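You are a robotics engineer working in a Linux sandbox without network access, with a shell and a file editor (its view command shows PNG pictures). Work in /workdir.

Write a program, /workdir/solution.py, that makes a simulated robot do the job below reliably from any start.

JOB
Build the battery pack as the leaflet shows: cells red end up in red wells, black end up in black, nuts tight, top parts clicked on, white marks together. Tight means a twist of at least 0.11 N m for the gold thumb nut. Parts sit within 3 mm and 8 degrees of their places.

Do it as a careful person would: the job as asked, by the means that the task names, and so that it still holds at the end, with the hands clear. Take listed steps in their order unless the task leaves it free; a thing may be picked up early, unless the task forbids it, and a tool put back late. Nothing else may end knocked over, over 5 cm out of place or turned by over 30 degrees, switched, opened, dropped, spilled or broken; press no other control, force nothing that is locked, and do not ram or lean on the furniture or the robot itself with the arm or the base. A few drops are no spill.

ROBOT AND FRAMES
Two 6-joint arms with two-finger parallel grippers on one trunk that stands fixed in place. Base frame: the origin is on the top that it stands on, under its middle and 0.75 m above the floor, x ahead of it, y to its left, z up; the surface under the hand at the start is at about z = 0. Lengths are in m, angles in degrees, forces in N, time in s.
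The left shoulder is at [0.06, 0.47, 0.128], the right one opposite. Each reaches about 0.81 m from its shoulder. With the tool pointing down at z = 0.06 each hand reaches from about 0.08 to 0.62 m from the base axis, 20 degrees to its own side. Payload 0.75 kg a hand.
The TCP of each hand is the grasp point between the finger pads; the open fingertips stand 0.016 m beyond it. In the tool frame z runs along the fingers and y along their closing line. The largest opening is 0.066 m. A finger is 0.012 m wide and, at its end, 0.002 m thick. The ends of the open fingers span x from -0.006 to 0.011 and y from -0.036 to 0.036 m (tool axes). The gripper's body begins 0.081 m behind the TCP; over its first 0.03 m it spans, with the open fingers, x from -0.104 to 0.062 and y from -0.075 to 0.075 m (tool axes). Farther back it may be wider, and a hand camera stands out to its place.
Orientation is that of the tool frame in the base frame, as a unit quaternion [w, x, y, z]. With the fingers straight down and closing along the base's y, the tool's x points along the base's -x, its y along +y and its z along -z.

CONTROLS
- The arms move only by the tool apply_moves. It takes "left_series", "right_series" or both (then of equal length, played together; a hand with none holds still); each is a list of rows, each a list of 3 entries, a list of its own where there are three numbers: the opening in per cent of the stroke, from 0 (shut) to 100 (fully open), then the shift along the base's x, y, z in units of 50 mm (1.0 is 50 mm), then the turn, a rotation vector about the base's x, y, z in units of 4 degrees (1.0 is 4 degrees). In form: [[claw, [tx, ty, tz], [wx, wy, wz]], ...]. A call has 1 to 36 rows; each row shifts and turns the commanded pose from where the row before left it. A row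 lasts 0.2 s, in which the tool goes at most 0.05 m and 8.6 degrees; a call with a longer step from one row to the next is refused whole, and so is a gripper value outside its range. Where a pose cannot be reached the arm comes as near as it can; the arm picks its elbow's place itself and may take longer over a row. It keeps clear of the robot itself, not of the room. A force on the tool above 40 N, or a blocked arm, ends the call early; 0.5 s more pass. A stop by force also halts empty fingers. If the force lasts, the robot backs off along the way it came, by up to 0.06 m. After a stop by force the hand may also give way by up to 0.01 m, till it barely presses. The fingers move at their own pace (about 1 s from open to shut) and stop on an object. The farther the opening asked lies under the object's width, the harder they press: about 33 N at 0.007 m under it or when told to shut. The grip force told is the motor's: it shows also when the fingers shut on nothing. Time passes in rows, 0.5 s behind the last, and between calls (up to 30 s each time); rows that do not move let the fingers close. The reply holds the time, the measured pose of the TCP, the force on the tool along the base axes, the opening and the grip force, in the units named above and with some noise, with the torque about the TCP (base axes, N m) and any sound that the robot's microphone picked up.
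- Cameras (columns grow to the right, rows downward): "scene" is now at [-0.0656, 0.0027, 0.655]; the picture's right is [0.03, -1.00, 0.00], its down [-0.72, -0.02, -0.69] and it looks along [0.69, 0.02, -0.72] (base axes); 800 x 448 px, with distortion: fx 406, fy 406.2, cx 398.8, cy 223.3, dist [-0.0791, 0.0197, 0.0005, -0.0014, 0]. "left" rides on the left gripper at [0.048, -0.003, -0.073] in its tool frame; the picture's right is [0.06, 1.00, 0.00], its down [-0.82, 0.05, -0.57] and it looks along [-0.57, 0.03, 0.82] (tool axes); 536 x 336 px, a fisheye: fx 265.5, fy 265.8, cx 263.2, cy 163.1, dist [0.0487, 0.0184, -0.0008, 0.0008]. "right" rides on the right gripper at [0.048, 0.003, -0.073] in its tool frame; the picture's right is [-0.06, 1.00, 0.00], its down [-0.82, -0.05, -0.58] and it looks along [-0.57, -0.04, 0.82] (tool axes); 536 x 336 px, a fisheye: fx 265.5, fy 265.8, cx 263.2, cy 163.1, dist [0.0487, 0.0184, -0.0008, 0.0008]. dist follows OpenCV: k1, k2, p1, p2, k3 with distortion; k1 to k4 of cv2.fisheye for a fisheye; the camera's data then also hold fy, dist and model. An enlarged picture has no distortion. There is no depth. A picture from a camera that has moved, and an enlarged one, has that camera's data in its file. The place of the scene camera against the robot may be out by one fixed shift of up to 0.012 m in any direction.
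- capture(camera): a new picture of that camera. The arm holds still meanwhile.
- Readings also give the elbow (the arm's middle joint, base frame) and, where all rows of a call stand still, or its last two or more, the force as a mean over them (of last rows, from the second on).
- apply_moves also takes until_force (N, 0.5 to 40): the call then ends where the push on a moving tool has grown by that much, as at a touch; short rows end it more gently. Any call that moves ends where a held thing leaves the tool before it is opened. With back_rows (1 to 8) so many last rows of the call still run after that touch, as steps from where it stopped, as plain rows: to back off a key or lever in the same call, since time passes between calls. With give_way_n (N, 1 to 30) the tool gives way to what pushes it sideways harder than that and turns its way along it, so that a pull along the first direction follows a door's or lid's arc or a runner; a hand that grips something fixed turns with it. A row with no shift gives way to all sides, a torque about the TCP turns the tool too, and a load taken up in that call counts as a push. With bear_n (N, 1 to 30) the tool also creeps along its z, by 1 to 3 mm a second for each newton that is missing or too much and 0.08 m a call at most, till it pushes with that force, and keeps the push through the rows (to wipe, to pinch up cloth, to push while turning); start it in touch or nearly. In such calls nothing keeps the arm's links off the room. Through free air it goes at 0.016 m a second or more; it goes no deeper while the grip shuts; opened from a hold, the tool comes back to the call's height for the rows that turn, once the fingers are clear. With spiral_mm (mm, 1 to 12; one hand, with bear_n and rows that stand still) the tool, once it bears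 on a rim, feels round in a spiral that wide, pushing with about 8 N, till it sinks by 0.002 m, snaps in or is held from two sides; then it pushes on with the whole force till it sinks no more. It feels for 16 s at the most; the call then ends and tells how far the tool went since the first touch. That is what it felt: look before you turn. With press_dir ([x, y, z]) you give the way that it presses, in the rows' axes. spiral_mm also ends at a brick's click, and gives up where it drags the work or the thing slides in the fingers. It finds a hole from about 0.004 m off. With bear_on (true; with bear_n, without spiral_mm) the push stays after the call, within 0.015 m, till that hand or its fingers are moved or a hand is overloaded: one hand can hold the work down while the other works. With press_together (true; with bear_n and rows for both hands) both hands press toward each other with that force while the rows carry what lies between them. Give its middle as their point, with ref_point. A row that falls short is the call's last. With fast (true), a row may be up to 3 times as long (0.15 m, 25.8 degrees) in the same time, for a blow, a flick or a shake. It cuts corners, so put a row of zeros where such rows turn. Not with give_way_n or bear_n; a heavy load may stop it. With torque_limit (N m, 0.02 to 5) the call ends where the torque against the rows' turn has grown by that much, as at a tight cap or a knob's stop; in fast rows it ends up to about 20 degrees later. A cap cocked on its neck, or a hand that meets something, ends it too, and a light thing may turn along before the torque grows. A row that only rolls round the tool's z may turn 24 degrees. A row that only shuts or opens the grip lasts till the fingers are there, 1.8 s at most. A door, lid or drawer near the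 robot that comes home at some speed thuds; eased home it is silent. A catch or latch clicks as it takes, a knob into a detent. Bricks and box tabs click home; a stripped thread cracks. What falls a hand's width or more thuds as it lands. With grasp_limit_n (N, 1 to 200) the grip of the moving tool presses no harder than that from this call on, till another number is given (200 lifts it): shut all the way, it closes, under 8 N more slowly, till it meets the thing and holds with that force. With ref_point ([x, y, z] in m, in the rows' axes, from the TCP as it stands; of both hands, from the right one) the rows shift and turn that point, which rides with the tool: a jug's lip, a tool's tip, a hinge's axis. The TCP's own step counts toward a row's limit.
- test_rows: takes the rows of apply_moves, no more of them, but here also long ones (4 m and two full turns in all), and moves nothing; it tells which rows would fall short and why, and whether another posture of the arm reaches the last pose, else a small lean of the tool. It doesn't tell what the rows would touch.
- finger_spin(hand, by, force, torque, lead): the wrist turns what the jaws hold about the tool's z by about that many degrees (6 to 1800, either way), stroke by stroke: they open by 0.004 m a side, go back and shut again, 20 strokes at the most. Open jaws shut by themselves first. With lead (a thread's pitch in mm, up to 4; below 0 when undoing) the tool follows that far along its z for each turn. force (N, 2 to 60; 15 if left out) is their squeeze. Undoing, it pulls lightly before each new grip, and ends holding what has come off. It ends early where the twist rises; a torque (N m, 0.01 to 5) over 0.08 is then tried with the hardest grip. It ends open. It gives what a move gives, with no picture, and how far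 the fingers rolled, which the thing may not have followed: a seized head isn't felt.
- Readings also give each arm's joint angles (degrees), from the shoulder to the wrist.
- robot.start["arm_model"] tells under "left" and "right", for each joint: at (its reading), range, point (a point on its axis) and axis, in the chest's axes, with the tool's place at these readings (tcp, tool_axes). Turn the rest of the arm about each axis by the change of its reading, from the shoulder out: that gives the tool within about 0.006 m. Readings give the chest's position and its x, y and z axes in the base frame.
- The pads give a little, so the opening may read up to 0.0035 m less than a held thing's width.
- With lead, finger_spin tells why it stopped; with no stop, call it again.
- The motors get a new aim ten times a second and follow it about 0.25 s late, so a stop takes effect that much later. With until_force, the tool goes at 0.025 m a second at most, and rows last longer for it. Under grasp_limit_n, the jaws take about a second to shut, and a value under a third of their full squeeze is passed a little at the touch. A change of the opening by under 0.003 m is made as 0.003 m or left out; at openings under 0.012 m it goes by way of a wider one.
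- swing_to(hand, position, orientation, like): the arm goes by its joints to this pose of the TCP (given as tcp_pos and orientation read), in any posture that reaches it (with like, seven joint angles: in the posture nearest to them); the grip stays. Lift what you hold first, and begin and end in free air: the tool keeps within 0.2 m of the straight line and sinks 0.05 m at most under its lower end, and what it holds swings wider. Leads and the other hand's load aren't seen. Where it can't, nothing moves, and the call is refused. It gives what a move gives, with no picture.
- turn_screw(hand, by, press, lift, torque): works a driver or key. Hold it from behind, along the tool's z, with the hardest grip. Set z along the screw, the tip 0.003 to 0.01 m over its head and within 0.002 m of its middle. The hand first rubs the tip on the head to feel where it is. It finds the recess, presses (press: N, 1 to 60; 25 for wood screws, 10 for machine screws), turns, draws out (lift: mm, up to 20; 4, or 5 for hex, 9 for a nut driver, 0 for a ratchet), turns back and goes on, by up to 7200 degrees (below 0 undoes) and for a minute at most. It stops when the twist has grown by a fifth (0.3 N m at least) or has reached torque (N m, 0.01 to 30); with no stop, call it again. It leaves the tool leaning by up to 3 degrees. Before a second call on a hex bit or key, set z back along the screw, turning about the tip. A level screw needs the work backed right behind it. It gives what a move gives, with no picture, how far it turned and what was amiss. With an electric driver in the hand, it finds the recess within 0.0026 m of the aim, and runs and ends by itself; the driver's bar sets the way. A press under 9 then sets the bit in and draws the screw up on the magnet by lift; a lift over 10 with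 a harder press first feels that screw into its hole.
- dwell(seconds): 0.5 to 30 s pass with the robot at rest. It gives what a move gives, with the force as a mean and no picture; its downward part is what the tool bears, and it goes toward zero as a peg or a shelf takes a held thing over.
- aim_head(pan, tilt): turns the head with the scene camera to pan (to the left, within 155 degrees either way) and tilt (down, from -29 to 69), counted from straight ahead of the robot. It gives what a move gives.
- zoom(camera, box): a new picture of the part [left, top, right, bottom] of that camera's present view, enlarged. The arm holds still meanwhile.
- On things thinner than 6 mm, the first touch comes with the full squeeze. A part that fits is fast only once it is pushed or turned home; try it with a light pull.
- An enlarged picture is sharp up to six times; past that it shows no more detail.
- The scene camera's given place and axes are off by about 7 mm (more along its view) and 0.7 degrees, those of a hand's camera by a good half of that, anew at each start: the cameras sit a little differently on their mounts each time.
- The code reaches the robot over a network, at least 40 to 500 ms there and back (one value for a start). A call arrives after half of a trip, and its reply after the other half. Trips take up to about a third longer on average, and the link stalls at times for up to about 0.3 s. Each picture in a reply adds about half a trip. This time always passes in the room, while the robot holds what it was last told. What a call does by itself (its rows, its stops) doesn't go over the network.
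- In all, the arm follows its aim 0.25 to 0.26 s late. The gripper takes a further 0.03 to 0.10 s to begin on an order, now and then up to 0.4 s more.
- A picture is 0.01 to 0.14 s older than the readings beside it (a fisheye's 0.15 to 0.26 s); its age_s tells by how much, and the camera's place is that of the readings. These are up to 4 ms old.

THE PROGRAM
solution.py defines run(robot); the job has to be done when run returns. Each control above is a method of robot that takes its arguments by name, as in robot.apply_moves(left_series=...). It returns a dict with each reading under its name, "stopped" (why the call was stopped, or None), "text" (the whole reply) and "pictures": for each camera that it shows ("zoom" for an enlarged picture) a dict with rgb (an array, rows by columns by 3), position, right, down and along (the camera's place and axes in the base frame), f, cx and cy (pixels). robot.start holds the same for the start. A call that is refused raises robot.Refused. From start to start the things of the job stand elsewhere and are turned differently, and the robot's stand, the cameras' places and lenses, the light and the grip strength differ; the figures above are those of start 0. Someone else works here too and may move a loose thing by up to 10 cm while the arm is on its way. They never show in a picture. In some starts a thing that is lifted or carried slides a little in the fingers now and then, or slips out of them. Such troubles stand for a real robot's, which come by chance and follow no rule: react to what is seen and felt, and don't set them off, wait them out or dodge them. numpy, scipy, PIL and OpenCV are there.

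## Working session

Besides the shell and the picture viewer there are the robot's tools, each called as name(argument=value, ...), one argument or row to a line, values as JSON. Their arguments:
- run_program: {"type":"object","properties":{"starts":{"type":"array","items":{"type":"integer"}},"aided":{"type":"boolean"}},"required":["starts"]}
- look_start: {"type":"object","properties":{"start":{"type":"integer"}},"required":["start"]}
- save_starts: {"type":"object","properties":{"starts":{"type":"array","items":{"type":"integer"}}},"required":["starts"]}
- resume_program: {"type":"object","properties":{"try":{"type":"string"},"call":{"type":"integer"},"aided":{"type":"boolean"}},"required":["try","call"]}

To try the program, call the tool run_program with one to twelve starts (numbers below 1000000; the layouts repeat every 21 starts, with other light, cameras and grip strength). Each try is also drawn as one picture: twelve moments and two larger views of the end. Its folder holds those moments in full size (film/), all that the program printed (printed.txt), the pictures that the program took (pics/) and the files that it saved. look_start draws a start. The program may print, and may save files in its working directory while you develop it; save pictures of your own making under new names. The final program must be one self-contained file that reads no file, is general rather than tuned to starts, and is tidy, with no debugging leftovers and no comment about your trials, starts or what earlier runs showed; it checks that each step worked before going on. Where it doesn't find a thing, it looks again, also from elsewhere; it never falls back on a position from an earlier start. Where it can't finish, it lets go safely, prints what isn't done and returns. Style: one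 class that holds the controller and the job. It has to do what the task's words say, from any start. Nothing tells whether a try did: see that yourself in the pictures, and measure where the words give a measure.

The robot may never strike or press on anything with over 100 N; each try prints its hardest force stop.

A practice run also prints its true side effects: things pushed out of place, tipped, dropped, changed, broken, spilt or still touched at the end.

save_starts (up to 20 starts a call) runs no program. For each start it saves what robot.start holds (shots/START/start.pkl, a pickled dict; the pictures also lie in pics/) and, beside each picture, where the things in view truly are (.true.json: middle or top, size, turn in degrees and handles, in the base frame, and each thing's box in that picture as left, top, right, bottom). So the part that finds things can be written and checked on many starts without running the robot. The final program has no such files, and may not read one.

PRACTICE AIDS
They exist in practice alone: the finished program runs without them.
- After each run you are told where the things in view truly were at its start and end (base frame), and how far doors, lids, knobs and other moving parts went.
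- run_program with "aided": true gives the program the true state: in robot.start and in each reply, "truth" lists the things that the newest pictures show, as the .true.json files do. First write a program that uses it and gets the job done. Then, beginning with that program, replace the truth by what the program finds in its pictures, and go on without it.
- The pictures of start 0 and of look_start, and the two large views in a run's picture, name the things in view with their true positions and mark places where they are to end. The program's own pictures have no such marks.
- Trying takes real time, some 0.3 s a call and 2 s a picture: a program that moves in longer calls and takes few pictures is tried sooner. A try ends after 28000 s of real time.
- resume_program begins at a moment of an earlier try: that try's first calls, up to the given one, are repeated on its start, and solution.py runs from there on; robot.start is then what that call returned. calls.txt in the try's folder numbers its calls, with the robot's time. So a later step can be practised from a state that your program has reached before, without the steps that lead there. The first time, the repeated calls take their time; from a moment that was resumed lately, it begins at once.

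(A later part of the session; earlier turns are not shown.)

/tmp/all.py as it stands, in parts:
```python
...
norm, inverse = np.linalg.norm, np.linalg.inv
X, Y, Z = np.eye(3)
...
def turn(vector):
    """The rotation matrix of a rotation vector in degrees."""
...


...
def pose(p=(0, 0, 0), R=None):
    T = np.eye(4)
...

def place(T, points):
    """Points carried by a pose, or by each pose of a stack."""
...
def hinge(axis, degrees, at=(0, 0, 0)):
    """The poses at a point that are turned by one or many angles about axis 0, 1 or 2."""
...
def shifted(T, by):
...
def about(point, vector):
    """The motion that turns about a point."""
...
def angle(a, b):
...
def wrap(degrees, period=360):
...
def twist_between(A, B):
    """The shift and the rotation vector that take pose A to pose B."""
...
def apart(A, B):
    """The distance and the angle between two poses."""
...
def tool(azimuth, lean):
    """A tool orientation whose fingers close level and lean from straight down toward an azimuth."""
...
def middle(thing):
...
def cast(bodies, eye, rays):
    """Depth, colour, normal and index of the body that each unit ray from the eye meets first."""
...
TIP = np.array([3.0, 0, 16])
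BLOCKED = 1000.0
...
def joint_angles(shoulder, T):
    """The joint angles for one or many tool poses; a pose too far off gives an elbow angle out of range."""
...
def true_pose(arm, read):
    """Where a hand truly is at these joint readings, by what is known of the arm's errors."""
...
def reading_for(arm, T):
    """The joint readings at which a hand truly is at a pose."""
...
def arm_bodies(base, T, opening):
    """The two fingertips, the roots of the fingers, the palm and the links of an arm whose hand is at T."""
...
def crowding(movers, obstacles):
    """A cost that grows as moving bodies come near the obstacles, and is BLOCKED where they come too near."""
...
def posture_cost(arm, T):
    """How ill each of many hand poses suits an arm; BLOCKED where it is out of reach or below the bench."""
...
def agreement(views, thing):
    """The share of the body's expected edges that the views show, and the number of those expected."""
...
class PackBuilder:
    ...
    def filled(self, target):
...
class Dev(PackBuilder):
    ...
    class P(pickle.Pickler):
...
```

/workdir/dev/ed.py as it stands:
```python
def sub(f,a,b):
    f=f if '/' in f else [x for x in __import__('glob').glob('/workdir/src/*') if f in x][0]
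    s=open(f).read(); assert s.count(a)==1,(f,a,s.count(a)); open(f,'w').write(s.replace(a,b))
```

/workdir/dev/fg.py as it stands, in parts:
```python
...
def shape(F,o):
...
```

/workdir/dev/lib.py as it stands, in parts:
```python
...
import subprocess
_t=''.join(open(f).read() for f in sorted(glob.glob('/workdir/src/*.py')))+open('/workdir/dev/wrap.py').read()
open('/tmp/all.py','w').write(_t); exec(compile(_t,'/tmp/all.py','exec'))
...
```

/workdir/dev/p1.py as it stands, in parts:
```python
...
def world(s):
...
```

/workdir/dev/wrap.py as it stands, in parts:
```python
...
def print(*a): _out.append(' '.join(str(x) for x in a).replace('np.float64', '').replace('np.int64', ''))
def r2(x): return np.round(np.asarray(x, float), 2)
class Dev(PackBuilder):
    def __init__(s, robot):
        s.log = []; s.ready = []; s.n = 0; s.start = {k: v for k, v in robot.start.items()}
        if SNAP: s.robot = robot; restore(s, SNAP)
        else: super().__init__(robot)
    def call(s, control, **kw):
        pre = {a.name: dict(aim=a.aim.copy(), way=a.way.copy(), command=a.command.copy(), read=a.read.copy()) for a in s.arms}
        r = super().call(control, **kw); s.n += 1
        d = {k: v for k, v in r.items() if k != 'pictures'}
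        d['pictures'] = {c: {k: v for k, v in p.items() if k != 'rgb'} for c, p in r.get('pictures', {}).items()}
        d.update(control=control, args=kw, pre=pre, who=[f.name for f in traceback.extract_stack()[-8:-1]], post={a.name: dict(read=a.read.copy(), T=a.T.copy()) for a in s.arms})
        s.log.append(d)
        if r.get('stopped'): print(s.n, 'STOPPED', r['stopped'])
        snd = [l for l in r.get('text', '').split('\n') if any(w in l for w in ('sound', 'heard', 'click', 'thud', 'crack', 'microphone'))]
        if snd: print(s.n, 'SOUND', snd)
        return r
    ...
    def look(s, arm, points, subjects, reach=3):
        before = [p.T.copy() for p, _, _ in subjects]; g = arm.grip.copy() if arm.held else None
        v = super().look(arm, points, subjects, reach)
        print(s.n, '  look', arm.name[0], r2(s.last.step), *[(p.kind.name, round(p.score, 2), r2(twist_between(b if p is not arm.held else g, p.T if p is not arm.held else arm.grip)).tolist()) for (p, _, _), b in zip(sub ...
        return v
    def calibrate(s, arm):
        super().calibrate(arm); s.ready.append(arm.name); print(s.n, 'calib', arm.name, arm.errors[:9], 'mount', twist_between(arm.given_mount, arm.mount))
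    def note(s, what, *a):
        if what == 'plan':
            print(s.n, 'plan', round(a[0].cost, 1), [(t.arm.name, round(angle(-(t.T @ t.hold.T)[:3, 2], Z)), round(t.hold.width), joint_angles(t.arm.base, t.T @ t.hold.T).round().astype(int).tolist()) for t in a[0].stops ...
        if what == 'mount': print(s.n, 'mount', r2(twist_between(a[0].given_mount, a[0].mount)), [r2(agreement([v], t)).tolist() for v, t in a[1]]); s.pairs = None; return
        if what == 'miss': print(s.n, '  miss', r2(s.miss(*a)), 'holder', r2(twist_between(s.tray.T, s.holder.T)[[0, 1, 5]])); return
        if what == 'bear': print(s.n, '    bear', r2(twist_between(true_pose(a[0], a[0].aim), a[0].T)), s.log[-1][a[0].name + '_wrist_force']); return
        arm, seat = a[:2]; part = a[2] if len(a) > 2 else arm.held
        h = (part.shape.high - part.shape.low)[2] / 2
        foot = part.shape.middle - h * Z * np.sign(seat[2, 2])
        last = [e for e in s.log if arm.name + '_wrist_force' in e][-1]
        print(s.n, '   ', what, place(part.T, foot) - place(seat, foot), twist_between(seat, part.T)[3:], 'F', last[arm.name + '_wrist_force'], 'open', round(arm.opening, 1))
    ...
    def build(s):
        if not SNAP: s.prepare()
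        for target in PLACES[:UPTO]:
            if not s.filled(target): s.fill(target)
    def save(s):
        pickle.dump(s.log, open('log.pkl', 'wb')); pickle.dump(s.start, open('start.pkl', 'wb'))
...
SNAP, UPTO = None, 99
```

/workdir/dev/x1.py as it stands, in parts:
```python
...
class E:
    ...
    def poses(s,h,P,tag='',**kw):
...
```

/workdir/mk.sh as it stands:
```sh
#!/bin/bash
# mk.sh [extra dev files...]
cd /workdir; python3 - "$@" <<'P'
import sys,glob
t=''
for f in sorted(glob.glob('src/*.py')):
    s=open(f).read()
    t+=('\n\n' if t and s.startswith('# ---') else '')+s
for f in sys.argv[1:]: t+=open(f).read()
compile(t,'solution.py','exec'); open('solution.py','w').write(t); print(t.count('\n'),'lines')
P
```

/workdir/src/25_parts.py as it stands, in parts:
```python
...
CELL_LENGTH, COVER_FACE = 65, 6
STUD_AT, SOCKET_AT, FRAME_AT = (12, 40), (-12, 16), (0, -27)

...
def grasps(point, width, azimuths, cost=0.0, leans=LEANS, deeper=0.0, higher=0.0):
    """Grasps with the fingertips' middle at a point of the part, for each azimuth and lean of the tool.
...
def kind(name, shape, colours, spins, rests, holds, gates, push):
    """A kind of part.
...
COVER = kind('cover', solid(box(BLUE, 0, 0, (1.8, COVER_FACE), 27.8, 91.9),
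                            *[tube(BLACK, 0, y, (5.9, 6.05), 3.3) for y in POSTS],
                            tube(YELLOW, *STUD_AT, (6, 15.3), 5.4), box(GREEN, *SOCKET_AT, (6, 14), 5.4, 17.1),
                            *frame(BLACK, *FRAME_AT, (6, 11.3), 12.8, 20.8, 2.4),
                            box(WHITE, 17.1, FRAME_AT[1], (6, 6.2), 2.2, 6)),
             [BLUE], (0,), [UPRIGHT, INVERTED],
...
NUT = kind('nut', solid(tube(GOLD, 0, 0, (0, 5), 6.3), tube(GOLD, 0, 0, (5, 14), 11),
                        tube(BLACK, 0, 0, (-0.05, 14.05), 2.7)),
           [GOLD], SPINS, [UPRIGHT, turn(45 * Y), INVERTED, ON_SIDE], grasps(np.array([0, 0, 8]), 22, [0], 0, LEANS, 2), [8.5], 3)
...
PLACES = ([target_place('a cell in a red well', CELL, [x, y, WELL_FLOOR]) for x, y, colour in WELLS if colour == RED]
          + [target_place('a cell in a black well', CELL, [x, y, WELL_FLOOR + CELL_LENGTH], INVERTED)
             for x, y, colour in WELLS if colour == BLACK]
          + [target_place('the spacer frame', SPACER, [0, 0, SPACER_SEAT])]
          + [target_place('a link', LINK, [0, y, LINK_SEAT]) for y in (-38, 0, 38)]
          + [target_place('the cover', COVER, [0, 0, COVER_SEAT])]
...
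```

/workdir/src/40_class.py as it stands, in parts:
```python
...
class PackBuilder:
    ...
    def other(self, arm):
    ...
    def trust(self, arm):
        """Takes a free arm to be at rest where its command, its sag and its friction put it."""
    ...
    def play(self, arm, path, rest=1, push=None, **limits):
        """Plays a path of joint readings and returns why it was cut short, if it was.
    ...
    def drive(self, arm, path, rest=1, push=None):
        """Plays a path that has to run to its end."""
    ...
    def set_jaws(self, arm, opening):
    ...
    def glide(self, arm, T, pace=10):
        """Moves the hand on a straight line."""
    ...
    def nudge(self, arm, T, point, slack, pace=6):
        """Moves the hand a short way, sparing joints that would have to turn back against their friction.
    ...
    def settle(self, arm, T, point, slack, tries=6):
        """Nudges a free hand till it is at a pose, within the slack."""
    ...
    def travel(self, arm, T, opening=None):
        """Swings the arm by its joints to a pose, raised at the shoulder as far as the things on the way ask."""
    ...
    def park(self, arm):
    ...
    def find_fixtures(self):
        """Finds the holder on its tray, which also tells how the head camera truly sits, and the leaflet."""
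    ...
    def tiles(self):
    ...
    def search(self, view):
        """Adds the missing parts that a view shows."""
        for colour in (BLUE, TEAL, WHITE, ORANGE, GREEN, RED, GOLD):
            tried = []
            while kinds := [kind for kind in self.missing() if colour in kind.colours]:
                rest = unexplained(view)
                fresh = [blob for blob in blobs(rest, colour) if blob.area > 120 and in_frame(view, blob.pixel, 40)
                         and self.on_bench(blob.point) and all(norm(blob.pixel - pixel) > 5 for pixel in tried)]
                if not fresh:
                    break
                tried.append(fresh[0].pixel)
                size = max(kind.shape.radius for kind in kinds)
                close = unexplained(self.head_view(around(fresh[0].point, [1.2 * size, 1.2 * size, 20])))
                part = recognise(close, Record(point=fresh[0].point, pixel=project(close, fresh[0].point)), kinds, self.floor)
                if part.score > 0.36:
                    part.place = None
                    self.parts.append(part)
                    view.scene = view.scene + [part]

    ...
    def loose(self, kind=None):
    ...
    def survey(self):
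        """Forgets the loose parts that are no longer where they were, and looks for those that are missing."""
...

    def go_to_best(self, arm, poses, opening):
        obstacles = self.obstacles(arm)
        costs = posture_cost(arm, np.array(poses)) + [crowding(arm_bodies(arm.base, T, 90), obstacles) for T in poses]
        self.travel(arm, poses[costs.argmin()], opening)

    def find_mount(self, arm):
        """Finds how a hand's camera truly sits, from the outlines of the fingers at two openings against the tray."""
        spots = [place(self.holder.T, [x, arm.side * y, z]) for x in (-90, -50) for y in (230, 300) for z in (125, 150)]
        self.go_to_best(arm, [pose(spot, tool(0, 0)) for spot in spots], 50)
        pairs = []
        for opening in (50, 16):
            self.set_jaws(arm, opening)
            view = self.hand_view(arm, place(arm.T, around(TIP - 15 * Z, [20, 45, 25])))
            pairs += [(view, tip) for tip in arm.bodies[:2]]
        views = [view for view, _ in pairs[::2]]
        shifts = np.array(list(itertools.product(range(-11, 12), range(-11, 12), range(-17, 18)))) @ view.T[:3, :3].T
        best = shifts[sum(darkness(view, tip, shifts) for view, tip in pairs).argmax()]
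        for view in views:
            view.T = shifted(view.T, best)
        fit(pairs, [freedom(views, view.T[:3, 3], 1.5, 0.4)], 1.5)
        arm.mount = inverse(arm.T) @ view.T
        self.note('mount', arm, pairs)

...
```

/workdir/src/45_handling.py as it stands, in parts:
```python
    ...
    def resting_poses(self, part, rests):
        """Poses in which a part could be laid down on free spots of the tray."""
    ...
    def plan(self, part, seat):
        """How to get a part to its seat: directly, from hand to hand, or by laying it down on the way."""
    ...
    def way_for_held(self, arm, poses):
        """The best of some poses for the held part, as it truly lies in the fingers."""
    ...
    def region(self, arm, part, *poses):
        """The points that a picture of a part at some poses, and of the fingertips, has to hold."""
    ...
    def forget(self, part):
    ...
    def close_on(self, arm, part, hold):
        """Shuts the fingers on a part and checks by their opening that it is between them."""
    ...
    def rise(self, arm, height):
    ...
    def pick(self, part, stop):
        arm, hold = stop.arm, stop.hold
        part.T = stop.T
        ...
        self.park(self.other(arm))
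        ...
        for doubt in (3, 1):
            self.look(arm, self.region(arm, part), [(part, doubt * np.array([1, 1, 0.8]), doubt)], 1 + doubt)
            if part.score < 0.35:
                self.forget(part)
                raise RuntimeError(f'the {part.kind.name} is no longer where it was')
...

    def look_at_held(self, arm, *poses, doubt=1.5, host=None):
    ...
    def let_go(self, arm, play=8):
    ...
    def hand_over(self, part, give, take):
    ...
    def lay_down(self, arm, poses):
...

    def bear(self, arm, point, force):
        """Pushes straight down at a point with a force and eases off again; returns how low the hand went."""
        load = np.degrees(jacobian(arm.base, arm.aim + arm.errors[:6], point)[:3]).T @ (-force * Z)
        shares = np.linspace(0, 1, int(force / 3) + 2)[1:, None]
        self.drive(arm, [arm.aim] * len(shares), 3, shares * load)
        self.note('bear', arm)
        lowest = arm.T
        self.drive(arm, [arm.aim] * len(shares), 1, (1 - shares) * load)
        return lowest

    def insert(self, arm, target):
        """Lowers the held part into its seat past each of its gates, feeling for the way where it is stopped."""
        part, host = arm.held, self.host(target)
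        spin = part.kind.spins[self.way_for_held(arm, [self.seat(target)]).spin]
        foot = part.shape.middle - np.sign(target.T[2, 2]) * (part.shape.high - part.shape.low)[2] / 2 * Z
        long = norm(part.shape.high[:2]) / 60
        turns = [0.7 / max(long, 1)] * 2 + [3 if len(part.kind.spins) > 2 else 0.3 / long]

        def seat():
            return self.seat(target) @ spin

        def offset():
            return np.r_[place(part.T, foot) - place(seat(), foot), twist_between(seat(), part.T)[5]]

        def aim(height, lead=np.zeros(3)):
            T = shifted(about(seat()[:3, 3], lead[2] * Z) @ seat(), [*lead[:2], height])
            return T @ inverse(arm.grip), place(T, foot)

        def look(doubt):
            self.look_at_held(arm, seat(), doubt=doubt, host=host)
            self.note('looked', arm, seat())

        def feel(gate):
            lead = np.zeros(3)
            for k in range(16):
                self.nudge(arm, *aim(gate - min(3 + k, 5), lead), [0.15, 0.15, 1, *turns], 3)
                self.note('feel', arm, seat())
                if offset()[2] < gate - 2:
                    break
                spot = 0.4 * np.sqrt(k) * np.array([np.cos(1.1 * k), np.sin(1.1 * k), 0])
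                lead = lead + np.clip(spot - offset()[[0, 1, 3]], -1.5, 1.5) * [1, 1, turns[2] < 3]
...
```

```bash
cd /workdir && python3 - <<'P'
exec(open('dev/ed.py').read())
s=open('src/45_handling.py').read()
a=s.index('    def bear(self')
s=s[:a]+'''    def bear(self, arm, point, force):
        """Pushes straight down at a point, harder and harder up to a force or till a click, and eases off again."""
        aim, clicks, reached = arm.aim, self.clicks, 0
        for stage in np.linspace(0, force, int(np.ceil(force / 10)) + 1)[1:]:
            stopped = self.play(arm, [aim] * 4, 3, Record(point=point, forces=np.linspace(reached, stage, 5)[1:]))
            self.note('bear', arm)
            reached = 0 if stopped else stage
            if stopped or self.clicks > clicks:
                break
        self.drive(arm, [aim] * 4, 1, Record(point=point, forces=np.linspace(reached, 0, 5)[1:]))

    def insert(self, arm, target):
        """Lowers the held part into its seat past each of its gates, feeling for the way where it is stopped."""
        part, host = arm.held, self.host(target)
        spin = part.kind.spins[self.way_for_held(arm, [self.seat(target)]).spin]
        foot = part.shape.middle - np.sign(target.T[2, 2]) * (part.shape.high - part.shape.low)[2] / 2 * Z
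        long = norm(part.shape.high[:2]) / 60
        turns = [0.7 / max(long, 1)] * 2 + [3 if len(part.kind.spins) > 2 else min(0.3 / long, 0.8)]

        def seat():
            return self.seat(target) @ spin

        def offset():
            return np.r_[place(part.T, foot) - place(seat(), foot), twist_between(seat(), part.T)[5]]

        def aim(height, lead=np.zeros(3)):
            T = shifted(about(seat()[:3, 3], lead[2] * Z) @ seat(), [*lead[:2], height])
            return T @ inverse(arm.grip), place(T, foot)

        def look(doubt):
            self.look_at_held(arm, seat(), doubt=doubt, host=host)
            self.note('looked', arm, seat())

        def feel(gate, attempt):
            lead = np.zeros(3)
            for k in range(9):
                self.nudge(arm, *aim(gate - min(3 + k, 5), lead), [0.15, 0.15, 1, *turns], 3)
                self.note('feel', arm, seat())
                if offset()[2] < gate - 2:
                    break
                bearing = 1.1 * k + 2.4 * attempt
                spot = (0.35 + 0.05 * attempt) * np.sqrt(k) * np.array([np.cos(bearing), np.sin(bearing), 0])
                lead = lead + np.clip(spot - offset()[[0, 1, 3]], -1.2, 1.2) * [1, 1, turns[2] < 3]
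                lead = spot + np.clip(lead - spot, [-1.8, -1.8, -1], [1.8, 1.8, 1])
            self.trust(arm)

        self.travel(arm, aim(part.kind.gates[0] + 28)[0])
        look(2)
        for gate in part.kind.gates:
            for attempt in itertools.count():
                if offset()[2] < gate - 1.5:
                    break
                if attempt == 6:
                    raise RuntimeError(f'the {part.kind.name} does not go into its place')
                self.glide(arm, aim(gate + 9)[0], 6)
                self.settle(arm, *aim(gate + 7), [0.8, 0.8, 2, *turns], 3)
                look(0.6)
                self.settle(arm, *aim(gate + 3.5), [0.5, 0.5, 1.5, *turns], 3)
                feel(gate, attempt)
                look(0.6)
        part.place = target
        if part.kind is NUT:
            self.swing(arm, arm.T, part, 0, self.free_arc(arm, arm.T, part), 3)
        else:
            self.glide(arm, aim(-1)[0], 3)
            self.note('down', arm, seat())
            self.bear(arm, aim(0)[1], part.kind.push)
            self.note('pushed', arm, seat())

    def press(self, part):
        """Presses a part home with shut fingertips."""
        above = middle(part) + 100 * Z
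        top = above - cast([part], above, -Z[None])[0][0] * Z
        turned = [tool(azimuth, lean) for azimuth in range(0, 360, 15) for lean in range(-50, 51, 10)]
        arm, T = self.best_pose(self.arms, [pose(top, R) @ pose(-TIP + 5 * np.sign(R[2, 0].round(3)) * X) for R in turned],
                                0, part)
        hand = inverse(part.T) @ T
        self.park(self.other(arm))
        self.travel(arm, shifted(T, 20 * Z), 0)
        for height in (6, 3):
            self.look(arm, self.region(arm, part), [(part, 0.5, 0.5)])
            self.settle(arm, shifted(part.T @ hand, height * Z), top, [1, 1, 2, 2, 2, 2], 3)
        self.nudge(arm, shifted(part.T @ hand, -2 * Z), top, [0.4, 0.4, 1, 2, 2, 2], 3)
        self.bear(arm, top, 2 * part.kind.push if part.kind.push < 15 else 34)
        self.rise(arm, 25)
        self.set_jaws(arm, 40)
        return arm

    # ------------------------------------------------------------ the nuts

    def free_arc(self, arm, T, nut, obstacles=None):
        """By how many degrees a hand is free to go clockwise round a nut from a pose."""
        obstacles, last = obstacles or self.obstacles(without=nut), joint_angles(arm.base, T)
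        for degrees in np.arange(0, 166, SWING_STEP):
            hand = about(nut.T[:3, 3], -degrees * Z) @ T
            q = joint_angles(arm.base, hand)
            if (np.abs(q - last).max() > 20 or posture_cost(arm, hand) > 3.6
                    or crowding(arm_bodies(arm.base, hand, NUT_OPENING), obstacles) > 6):
                return max(degrees - SWING_STEP, 0)
            last = q
        return degrees

    def longest_stroke(self, nut):
        """The arm, its first pose and the arc of the longest stroke that turns a nut."""
        obstacles, strokes = self.obstacles(without=nut), []
        for arm, hold in itertools.product(self.arms, NUT.grasps):
            degrees = 0
            while degrees < 360 and hold.T[2, 2] < -0.6:
                T = nut.T @ hinge(2, -degrees) @ hold.T
                arc = self.free_arc(arm, T, nut, obstacles)
                strokes.append((arc + 100 * -hold.T[2, 2], arm, T, arc))
                degrees += arc + SWING_STEP
        return max(strokes, key=lambda stroke: stroke[0])[1:]

    def swing(self, arm, T, nut, first, last, force=0, **limits):
        """Takes a hand round a nut between two clockwise angles from a pose, bearing down with a force."""
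        axis = middle(nut)
        angles = np.linspace(first, last, int(np.ceil(abs(last - first) / SWING_STEP)) + 1)[1:]
        path = [reading_for(arm, about(axis, -degrees * Z) @ T) for degrees in angles]
        return self.play(arm, path, 2, Record(point=axis, forces=np.full(len(path), force)), **limits)

    def pull_tight(self, arm, nut, arc):
        """Turns a held nut on in small steps till it resists firmly; returns the twist that it reached."""
        T, moments = arm.T, []
        for degrees in np.arange(0, min(arc, 44), 4):
            stopped = self.swing(arm, T, nut, degrees - 4, degrees, 7)
            moments.append(arm.moment @ arm.T[:3, 2] / -arm.T[2, 2])
            self.note('twist', arm, moments)
            if stopped or moments[0] - np.mean(moments[-2:]) > 0.21:
                break
        return moments[0] - np.mean(moments[-2:])

    def tighten(self, nut):
        """Runs a nut down stroke by stroke, and pulls it tight once it resists."""
        def look():
            seat = self.seat(nut.place)
            nut.T = shifted(seat, np.clip(nut.T[2, 3] - seat[2, 3], 0, 6) * Z)
            self.look(arm, self.region(arm, nut), [(nut, [0.05, 0.05, 0.6], 0.05), (self.seated(COVER), 0.3, 0.15)])
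            self.note('nut', nut)
            if nut.score < 0.25:
                raise RuntimeError('the nut is not seen on its stud')

        nut.T = shifted(self.seat(nut.place), self.miss(nut, nut.place)[1] * Z)
        arm, T, arc = self.longest_stroke(nut)
        self.note('stroke', arm, T, arc)
        hold = Record(T=inverse(nut.T) @ T, width=NUT.grasps[0].width)
        self.park(self.other(arm))
        self.travel(arm, shifted(T, 22 * Z), NUT_OPENING)
        look()
        self.settle(arm, shifted(nut.T @ hold.T, 12 * Z), middle(nut), [1.5, 1.5, 3, 1, 1, 2], 3)
        resists = False
        for _ in range(int(3600 / max(arc, 30))):
            look()
            self.settle(arm, nut.T @ hold.T, middle(nut), [0.6, 0.6, 0.8, 0.6, 0.6, 2], 4)
            start, T = arm.T, nut.T
            if not self.close_on(arm, nut, hold):
                raise RuntimeError('the fingers missed the nut')
            if resists:
                nut.fast, resists = self.pull_tight(arm, nut, arc) > 0.16 and T[2, 3] < self.seat(nut.place)[2, 3] + 1.8, False
            else:
                resists = bool(self.swing(arm, start, nut, 0, arc, 3, torque_limit=0.1))
            self.drive(arm, [arm.read if nut.fast else arm.aim], 0)
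            self.let_go(arm, NUT_OPENING - hold.width)
            nut.T = T
            if nut.fast:
                break
            self.swing(arm, shifted(start, 1.5 * Z), nut, -twist_between(start, arm.T)[5], 0)
        self.rise(arm, 30)
'''
open('src/45_handling.py','w').write(s)
sub('25_parts','''STUD_AT, SOCKET_AT''','''NUT_OPENING, SWING_STEP = 36, 7.5
STUD_AT, SOCKET_AT''')
s=open('src/40_class.py').read()
a=s.index('    def go_to_best'); b=s.index('    def find_mount')
s=s[:a]+'''    def best_pose(self, arms, poses, opening, without=None):
        """The arm and the one of these hand poses that suit each other best."""
        choices = []
        for arm in arms:
            obstacles, costs = self.obstacles(without=without), posture_cost(arm, np.array(poses))
            choices += [(costs[k] + crowding(arm_bodies(arm.base, poses[k], opening), obstacles), arm, poses[k])
                        for k in costs.argsort()[:40]]
        cost, arm, T = min(choices, key=lambda choice: choice[0])
        if cost >= BLOCKED:
            raise RuntimeError('no hand can get there')
        return arm, T

    def go_to_best(self, arm, poses, opening):
        self.travel(*self.best_pose([arm], poses, 90), opening)

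'''+s[b:]
open('src/40_class.py','w').write(s)
sub('40_class','part.place = None\n','part.place, part.fast = None, False\n')
P
cat > src/50_job.py <<'E'

    # ------------------------------------------------------------ the job

    def seated(self, kind):
        return next((part for part in self.parts if part.place and part.kind is kind), None)

    def host(self, target):
        """The seated part that a place lies on, if it does not lie on the holder."""
        return self.seated(target.on)

    def seat(self, target):
        return (self.host(target) or self.holder).T @ target.T

    def occupant(self, target):
        return next((part for part in self.parts if part.place is target), None)

    def done(self, target):
        return any(part.place is target and part.fast for part in self.parts)

    def miss(self, part, target):
        """How far a part lies from a place: sideways, in height, and by its turn."""
        seat = self.seat(target)
        shift = middle(part) - place(seat, part.shape.middle)
        if len(part.kind.spins) > 2:
            return norm(shift[:2]), shift[2], angle(part.T[:3, 2], seat[:3, 2])
        return norm(shift[:2]), shift[2], min(apart(part.T, seat @ spin)[1] for spin in part.kind.spins)

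    def confirm(self, arm, part, pushed_home):
        """Looks whether a part that was let go is in its place, and whether it is all the way down."""
        self.look(arm, self.region(arm, part), [(part, 1.5, 2)], 3)
        aside, high, turned = self.miss(part, part.place)
        self.note('miss', part, part.place)
        if part.score < 0.3:
            self.forget(part)
        elif aside > 2.6 or turned > 7 or high > part.kind.gates[-1] - 1:
            part.place = None
        else:
            part.fast = pushed_home and high < 1.6

    def bring(self, target):
        """Takes a loose part to a place, or one stage nearer to it."""
        seat = self.seat(target)
        parts = sorted(self.loose(target.kind), key=lambda part: norm(middle(part) - seat[:3, 3]))
        if not parts:
            raise RuntimeError(f'no loose {target.kind.name} is in sight')
        route, part = min(((self.plan(part, seat), part) for part in parts[:2]), key=lambda pair: pair[0].cost)
        self.note('plan', route)
        if not route.stops:
            raise RuntimeError(f'no way was found to bring a {target.kind.name} to its place')
        first, *stages, last = route.stops
        self.pick(part, first)
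        if stages and not stages[0].aloft:
            return self.lay_down(first.arm, [stages[0].T])
        if stages:
            self.hand_over(part, *stages)
        clicks = self.clicks
        self.insert(last.arm, target)
        self.let_go(last.arm)
        self.rise(last.arm, 35)
        self.confirm(last.arm, part, part.kind is not NUT and (self.clicks > clicks or not target.on))

    def fasten(self, part):
        """Makes a part fast that is in its place; one that will not go down is to be taken out again."""
        if part.kind is NUT:
            self.tighten(part)
        else:
            self.confirm(self.press(part), part, True)
        if not part.fast:
            part.place = None

    def recover(self):
        """Frees both hands and takes them out of the way."""
        for arm in self.arms:
            part = arm.held
            if part and arm.opening < arm.width - 5:
                self.forget(part)
                self.let_go(arm, 14)
            elif part and part.place:
                self.let_go(arm)
            elif part:
                self.rise(arm, 40)
                self.lay_down(arm, self.resting_poses(part, part.kind.rests))
            self.park(arm)

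    def fill(self, target):
        for _ in range(8):
            try:
                if part := self.occupant(target):
                    self.fasten(part)
                else:
                    self.survey()
                    self.bring(target)
                if self.done(target):
                    return
            except RuntimeError as trouble:
                print(f'Trying again, as {trouble}.')
                self.recover()
        raise RuntimeError(f'{target.name} is not done')

    def prepare(self):
        for arm in self.arms:
            goal = joint_angles(arm.shoulder, pose([330, 620 * arm.side, 260], tool(30 * arm.side, 0)))
            raised = arm.read - 8 * np.eye(6)[1]
            self.drive(arm, [*np.linspace(arm.read, raised, 4)[1:], *np.linspace(raised, goal, 22)[1:]])
            self.trust(arm)
        self.find_fixtures()
        self.survey()
        for arm in self.arms:
            self.calibrate(arm)

    def build(self):
        self.prepare()
        for target in PLACES:
            self.fill(target)
        for arm in self.arms:
            self.park(arm)
E
python3 - <<'P'
exec(open('/workdir/dev/ed.py').read())
sub('45_handling','''            if part.score < 0.35:
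                self.forget(part)''','''            if part.score < 0.28:
                self.forget(part)''')
w='/workdir/dev/wrap.py'
sub(w,"            if not s.filled(target): s.fill(target)\n","            if not s.done(target): s.fill(target)\n        if UPTO > 15:\n            for arm in s.arms: s.park(arm)\n")
sub(w,"        if what == 'bear':","""        if what == 'twist': print(s.n, '    twist', round(a[1][0] - a[1][-1], 3), 'lag', r2(twist_between(true_pose(a[0], a[0].aim), a[0].T))); return
        if what == 'nut': print(s.n, '    nut', r2(s.miss(a[0], a[0].place)), 'holder', r2(twist_between(s.tray.T, s.holder.T)[[0, 1, 5]])); return
        if what == 'stroke': print(s.n, 'stroke', a[0].name, round(angle(-a[1][:3, 2], Z)), a[2], joint_angles(a[0].base, a[1]).round()); return
        if what == 'bear':""")
sub(w,"s.log[-1][a[0].name + '_wrist_force']); return","s.log[-1].get(a[0].name + '_mean force')); return")
sub(w,"snd = [l for l in r.get('text', '').split('\\n') if any(w in l for w in ('sound', 'heard', 'click', 'thud', 'crack', 'microphone'))]","snd = [l for l in r.get('text', '').split('\\n') if any(w in l for w in ('sound', 'heard', 'click', 'thud', 'crack', 'microphone', 'snap'))]")
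sub(w,"for (p, _, _), b in zip(subjects, before)])\n","for (p, _, _), b in zip(subjects, before)], 'H', r2(agreement(v, s.holder)))\n")
sub(w,"    def calibrate(s, arm):","""    def tiles(s):
        v = super().tiles()
        if s.parts: print(s.n, ' tiles H', r2(agreement(v, s.holder)), ' '.join(f"{p.kind.name[:3]}{'*' * bool(p.place)}:{a[0]:.2f}/{a[1]}" for p in s.parts for a in [agreement(v, p)]))
        return v
    def calibrate(s, arm):""")
P
cat > dev/e14.py <<'E'
_restore = restore
def restore(s, text):
    _restore(s, text); s.clicks = 0
    for p in s.parts:
        p.fast = bool(p.place)
        if p.kind is COVER: p.T = shifted(p.T, -2 * Z)
E
dev/snap.sh 014_start9 11 && ./mk.sh dev/wrap.py dev/snap.py dev/e14.py && cat dev/p1.py | head -30
```

```text
call 617
1881 lines
exec(open('/workdir/dev/lib.py').read())
import builtins; P=builtins.print
TN={'pack cell':CELL,'cell spacer frame':SPACER,'cell link':LINK,'pack cover':COVER,'gold thumb nut':NUT,'balance module':MODULE,'green plug-in fuse':FUSE,'yellow dust cap':CAP}
def world(s):
    S=pickle.load(open(f'shots/{s}/start.pkl','rb')); b=Dev(Record(start=S)); T={}
    for f in glob.glob(f'shots/{s}/pics/*.true.json'):
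        for t in json.load(open(f))['things']: T[(t['name'],tuple(t['centre']))]=t
    X0=[t for t in T.values() if 'spacer' in t['name']][0]['centre'][0]*1000+75
    b.fixtures=[body(sh,pose([X0,30,5])) for sh in (HOLDER,TRAY,HOLDER_PLATE,BENCH)]; b.holder,b.tray,b.plate=b.fixtures[:3]
    b.eye=pose([-72,0,645])
    for t in T.values():
        c=np.array(t['centre'])*1000
        if 'leaflet' in t['name']: b.fixtures+=[body(sh,pose([c[0],c[1],0],turn((t['yaw']-90)*Z))) for sh in (LEAFLET_FOOT,LEAFLET_SHEET,LEAFLET_RIBS)]
        if t['name'] in TN:
            k=TN[t['name']]; yaw=t['yaw']-(0 if k is LINK and 0 else 90)
            R=turn(yaw*Z)@(k.rests[0] if t['tilt']>45 else np.eye(3))
            b.parts.append(body(k.shape,pose(c-R@k.shape.middle,R),kind=k,place=None))
    for a in b.arms:
        a.errors[6]=OFF; b.follow(a,pose([330,620*a.side,260],tool(30*a.side,0)))
    return b,X0
OFF=-10
if __name__=='__main__':
  for s in map(int,sys.argv[1:]):
    b,X0=world(s); P('start',s,X0)
    for tg in PLACES:
        t=time.time(); seat=b.seat(tg); parts=sorted(b.loose(tg.kind),key=lambda p:norm(middle(p)-seat[:3,3]))
        if not parts: P('  none',tg.name); continue
        r,p=min(((b.plan(p,seat),p) for p in parts[:2]),key=lambda x:x[0].cost)
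        P('  ',tg.kind.name[:5],round(r.cost),[(x.arm.name[0],round(angle(-(x.T@x.hold.T)[:3,2],Z)),round(x.hold.width)) for x in r.stops],round(time.time()-t),'s')
        p.T=seat; p.place=tg
```

```bash
cd /workdir && cat > dev/p2.py <<'E'
import sys; _a=sys.argv[1:]; __name__='x'
exec(open('/workdir/dev/p1.py').read())
for s in map(int,_a):
  for OFF in (-22,0):
    b,X0=world(s); P('start',s,X0,OFF)
    for tg in PLACES:
        ps=b.loose(tg.kind)
        if not ps: P(' none',tg.name); continue
        p=ps[0]; p.T=b.seat(tg); p.place=tg
        t=time.time()
        if tg.kind is NUT:
            arm,T,arc=b.longest_stroke(p); P('  nut',arm.name,round(angle(-T[:3,2],Z)),arc,joint_angles(arm.base,T).round(),joint_angles(arm.base,about(p.T[:3,3],-arc*Z)@T).round(),round(time.time()-t))
E
python3 dev/p2.py 0 1 2 9
```

```text
start 0 440.0 -22
  nut left 0 165.0 [-42.  42.  46.   0.  93. -42.] [-42.  40.  48.   0.  92. 123.] 6
  nut right 35 150.0 [ 35.  47.  42.  35.  88. -86.] [ 58.  50.  38. -35.  91.  87.] 4
start 0 440.0 0
  nut left 0 165.0 [-43.  37.  54.   0.  89. -43.] [-44.  36.  56.   0.  88. 121.] 7
  nut right 25 157.5 [ 39.  47.  40.  25.  93. -87.] [ 57.  46.  41. -25.  91.  86.] 5
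start 1 540.0 -22
  nut left 40 120.0 [-48.  47.  45.  39.  76. -76.] [-24.  50.  40. -39.  80.  77.] 2
  nut right 45 97.5 [ 29.  51.  39.  41.  70. -69.] [ 51.  49.  43. -41.  67.  68.] 1
start 1 540.0 0
  nut left 40 135.0 [-50.  48.  43.  40.  83. -83.] [-24.  49.  42. -40.  84.  83.] 3
  nut right 45 112.5 [ 29.  51.  40.  43.  74. -75.] [ 54.  51.  40. -43.  75.  75.] 2
start 2 440.0 -22
  nut left 0 165.0 [-42.  42.  46.   0.  93. -42.] [-42.  40.  48.   0.  92. 123.] 6
  nut right 35 150.0 [ 35.  47.  42.  35.  88. -86.] [ 58.  50.  38. -35.  91.  87.] 4
start 2 440.0 0
  nut left 0 165.0 [-43.  37.  54.   0.  89. -43.] [-44.  36.  56.   0.  88. 121.] 6
  nut right 25 157.5 [ 39.  47.  40.  25.  93. -87.] [ 57.  46.  41. -25.  91.  86.] 5
start 9 490.0 -22
  nut left 25 135.0 [-47.  41.  50.  24.  80. -72.] [-30.  48.  38. -25.  91.  81.] 4
 none a thumb nut
start 9 490.0 0
  nut left 15 157.5 [-45.  45.  41.  15.  92. -82.] [-35.  46.  39. -15.  94.  84.] 6
 none a thumb nut
```

```bash
cd /workdir && python3 - <<'P'
exec(open('/workdir/dev/ed.py').read())
w='/workdir/dev/wrap.py'
sub(w,"        if SNAP: s.robot","        global SNAP\n        if robot.start['t'] < 5: SNAP = None\n        if SNAP: s.robot")
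P
./mk.sh dev/wrap.py dev/snap.py dev/e14.py
```

```text
1883 lines
```

resume_program(
  try="014_start9",
  call=617,
)

```text
start 9: the program ran to its end; ended at 1207 s after 274 calls; force stops 0; side effects: none; picture: runs/022_start9/film.png
truly, at the start (base frame, m): pack cell middle [0.575, -0.14, 0.038], turned 90.0 degrees; pack cell middle [0.575, -0.195, 0.038], turned 90.0 degrees; pack cell middle [0.564, -0.327, 0.038], turned 12.0 degrees; pack cell middle [0.387, 0.059, 0.038], turned -54.0 degrees; pack cell middle [0.515, -0.195, 0.038], turned 90.0 degrees; pack cell middle [0.521, -0.29, 0.038], turned -177.0 degrees; cell spacer frame middle [0.415, -0.22, 0.022], turned 90.0 degrees; cell link middle [0.433, 0.195, 0.016], turned -119.0 degrees; cell link middle [0.416, 0.261, 0.016], turned -71.0 degrees; cell link middle [0.512, 0.426, 0.016], turned 82.0 degrees; pack cover middle [0.432, 0.43, 0.019], turned -94.0 degrees; gold thumb nut middle [0.639, -0.41, 0.007], turned 20.0 degrees; balance module middle [0.561, 0.199, 0.011], turned -84.0 degrees; green plug-in fuse middle [0.585, 0.43, 0.011], turned 32.0 degrees; yellow dust cap middle [0.592, 0.342, 0.013], turned 6.0 degrees; battery pack leaflet middle [0.224, 0.09, 0.133], turned 90.0 degrees
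truly, at the end (base frame, m): pack cell middle [0.476, 0.004, 0.05], turned 63.0 degrees; pack cell middle [0.471, 0.08, 0.05], turned 108.0 degrees; pack cell middle [0.474, 0.042, 0.05], turned -164.0 degrees; cell spacer frame middle [0.49, 0.043, 0.066], turned 93.0 degrees; cell link middle [0.493, 0.006, 0.087], turned -87.0 degrees; cell link middle [0.49, 0.043, 0.087], turned -85.0 degrees; cell link middle [0.488, 0.08, 0.087], turned 94.0 degrees; pack cover middle [0.489, 0.043, 0.106], turned 93.0 degrees; gold thumb nut middle [0.551, -0.443, 0.007], turned 14.0 degrees; gold thumb nut middle [0.485, 0.121, 0.111], turned -149.0 degrees; balance module middle [0.561, 0.199, 0.011], turned -84.0 degrees; green plug-in fuse middle [0.585, 0.429, 0.011], turned 32.0 degrees; yellow dust cap middle [0.592, 0.342, 0.013], turned 6.0 degrees
```

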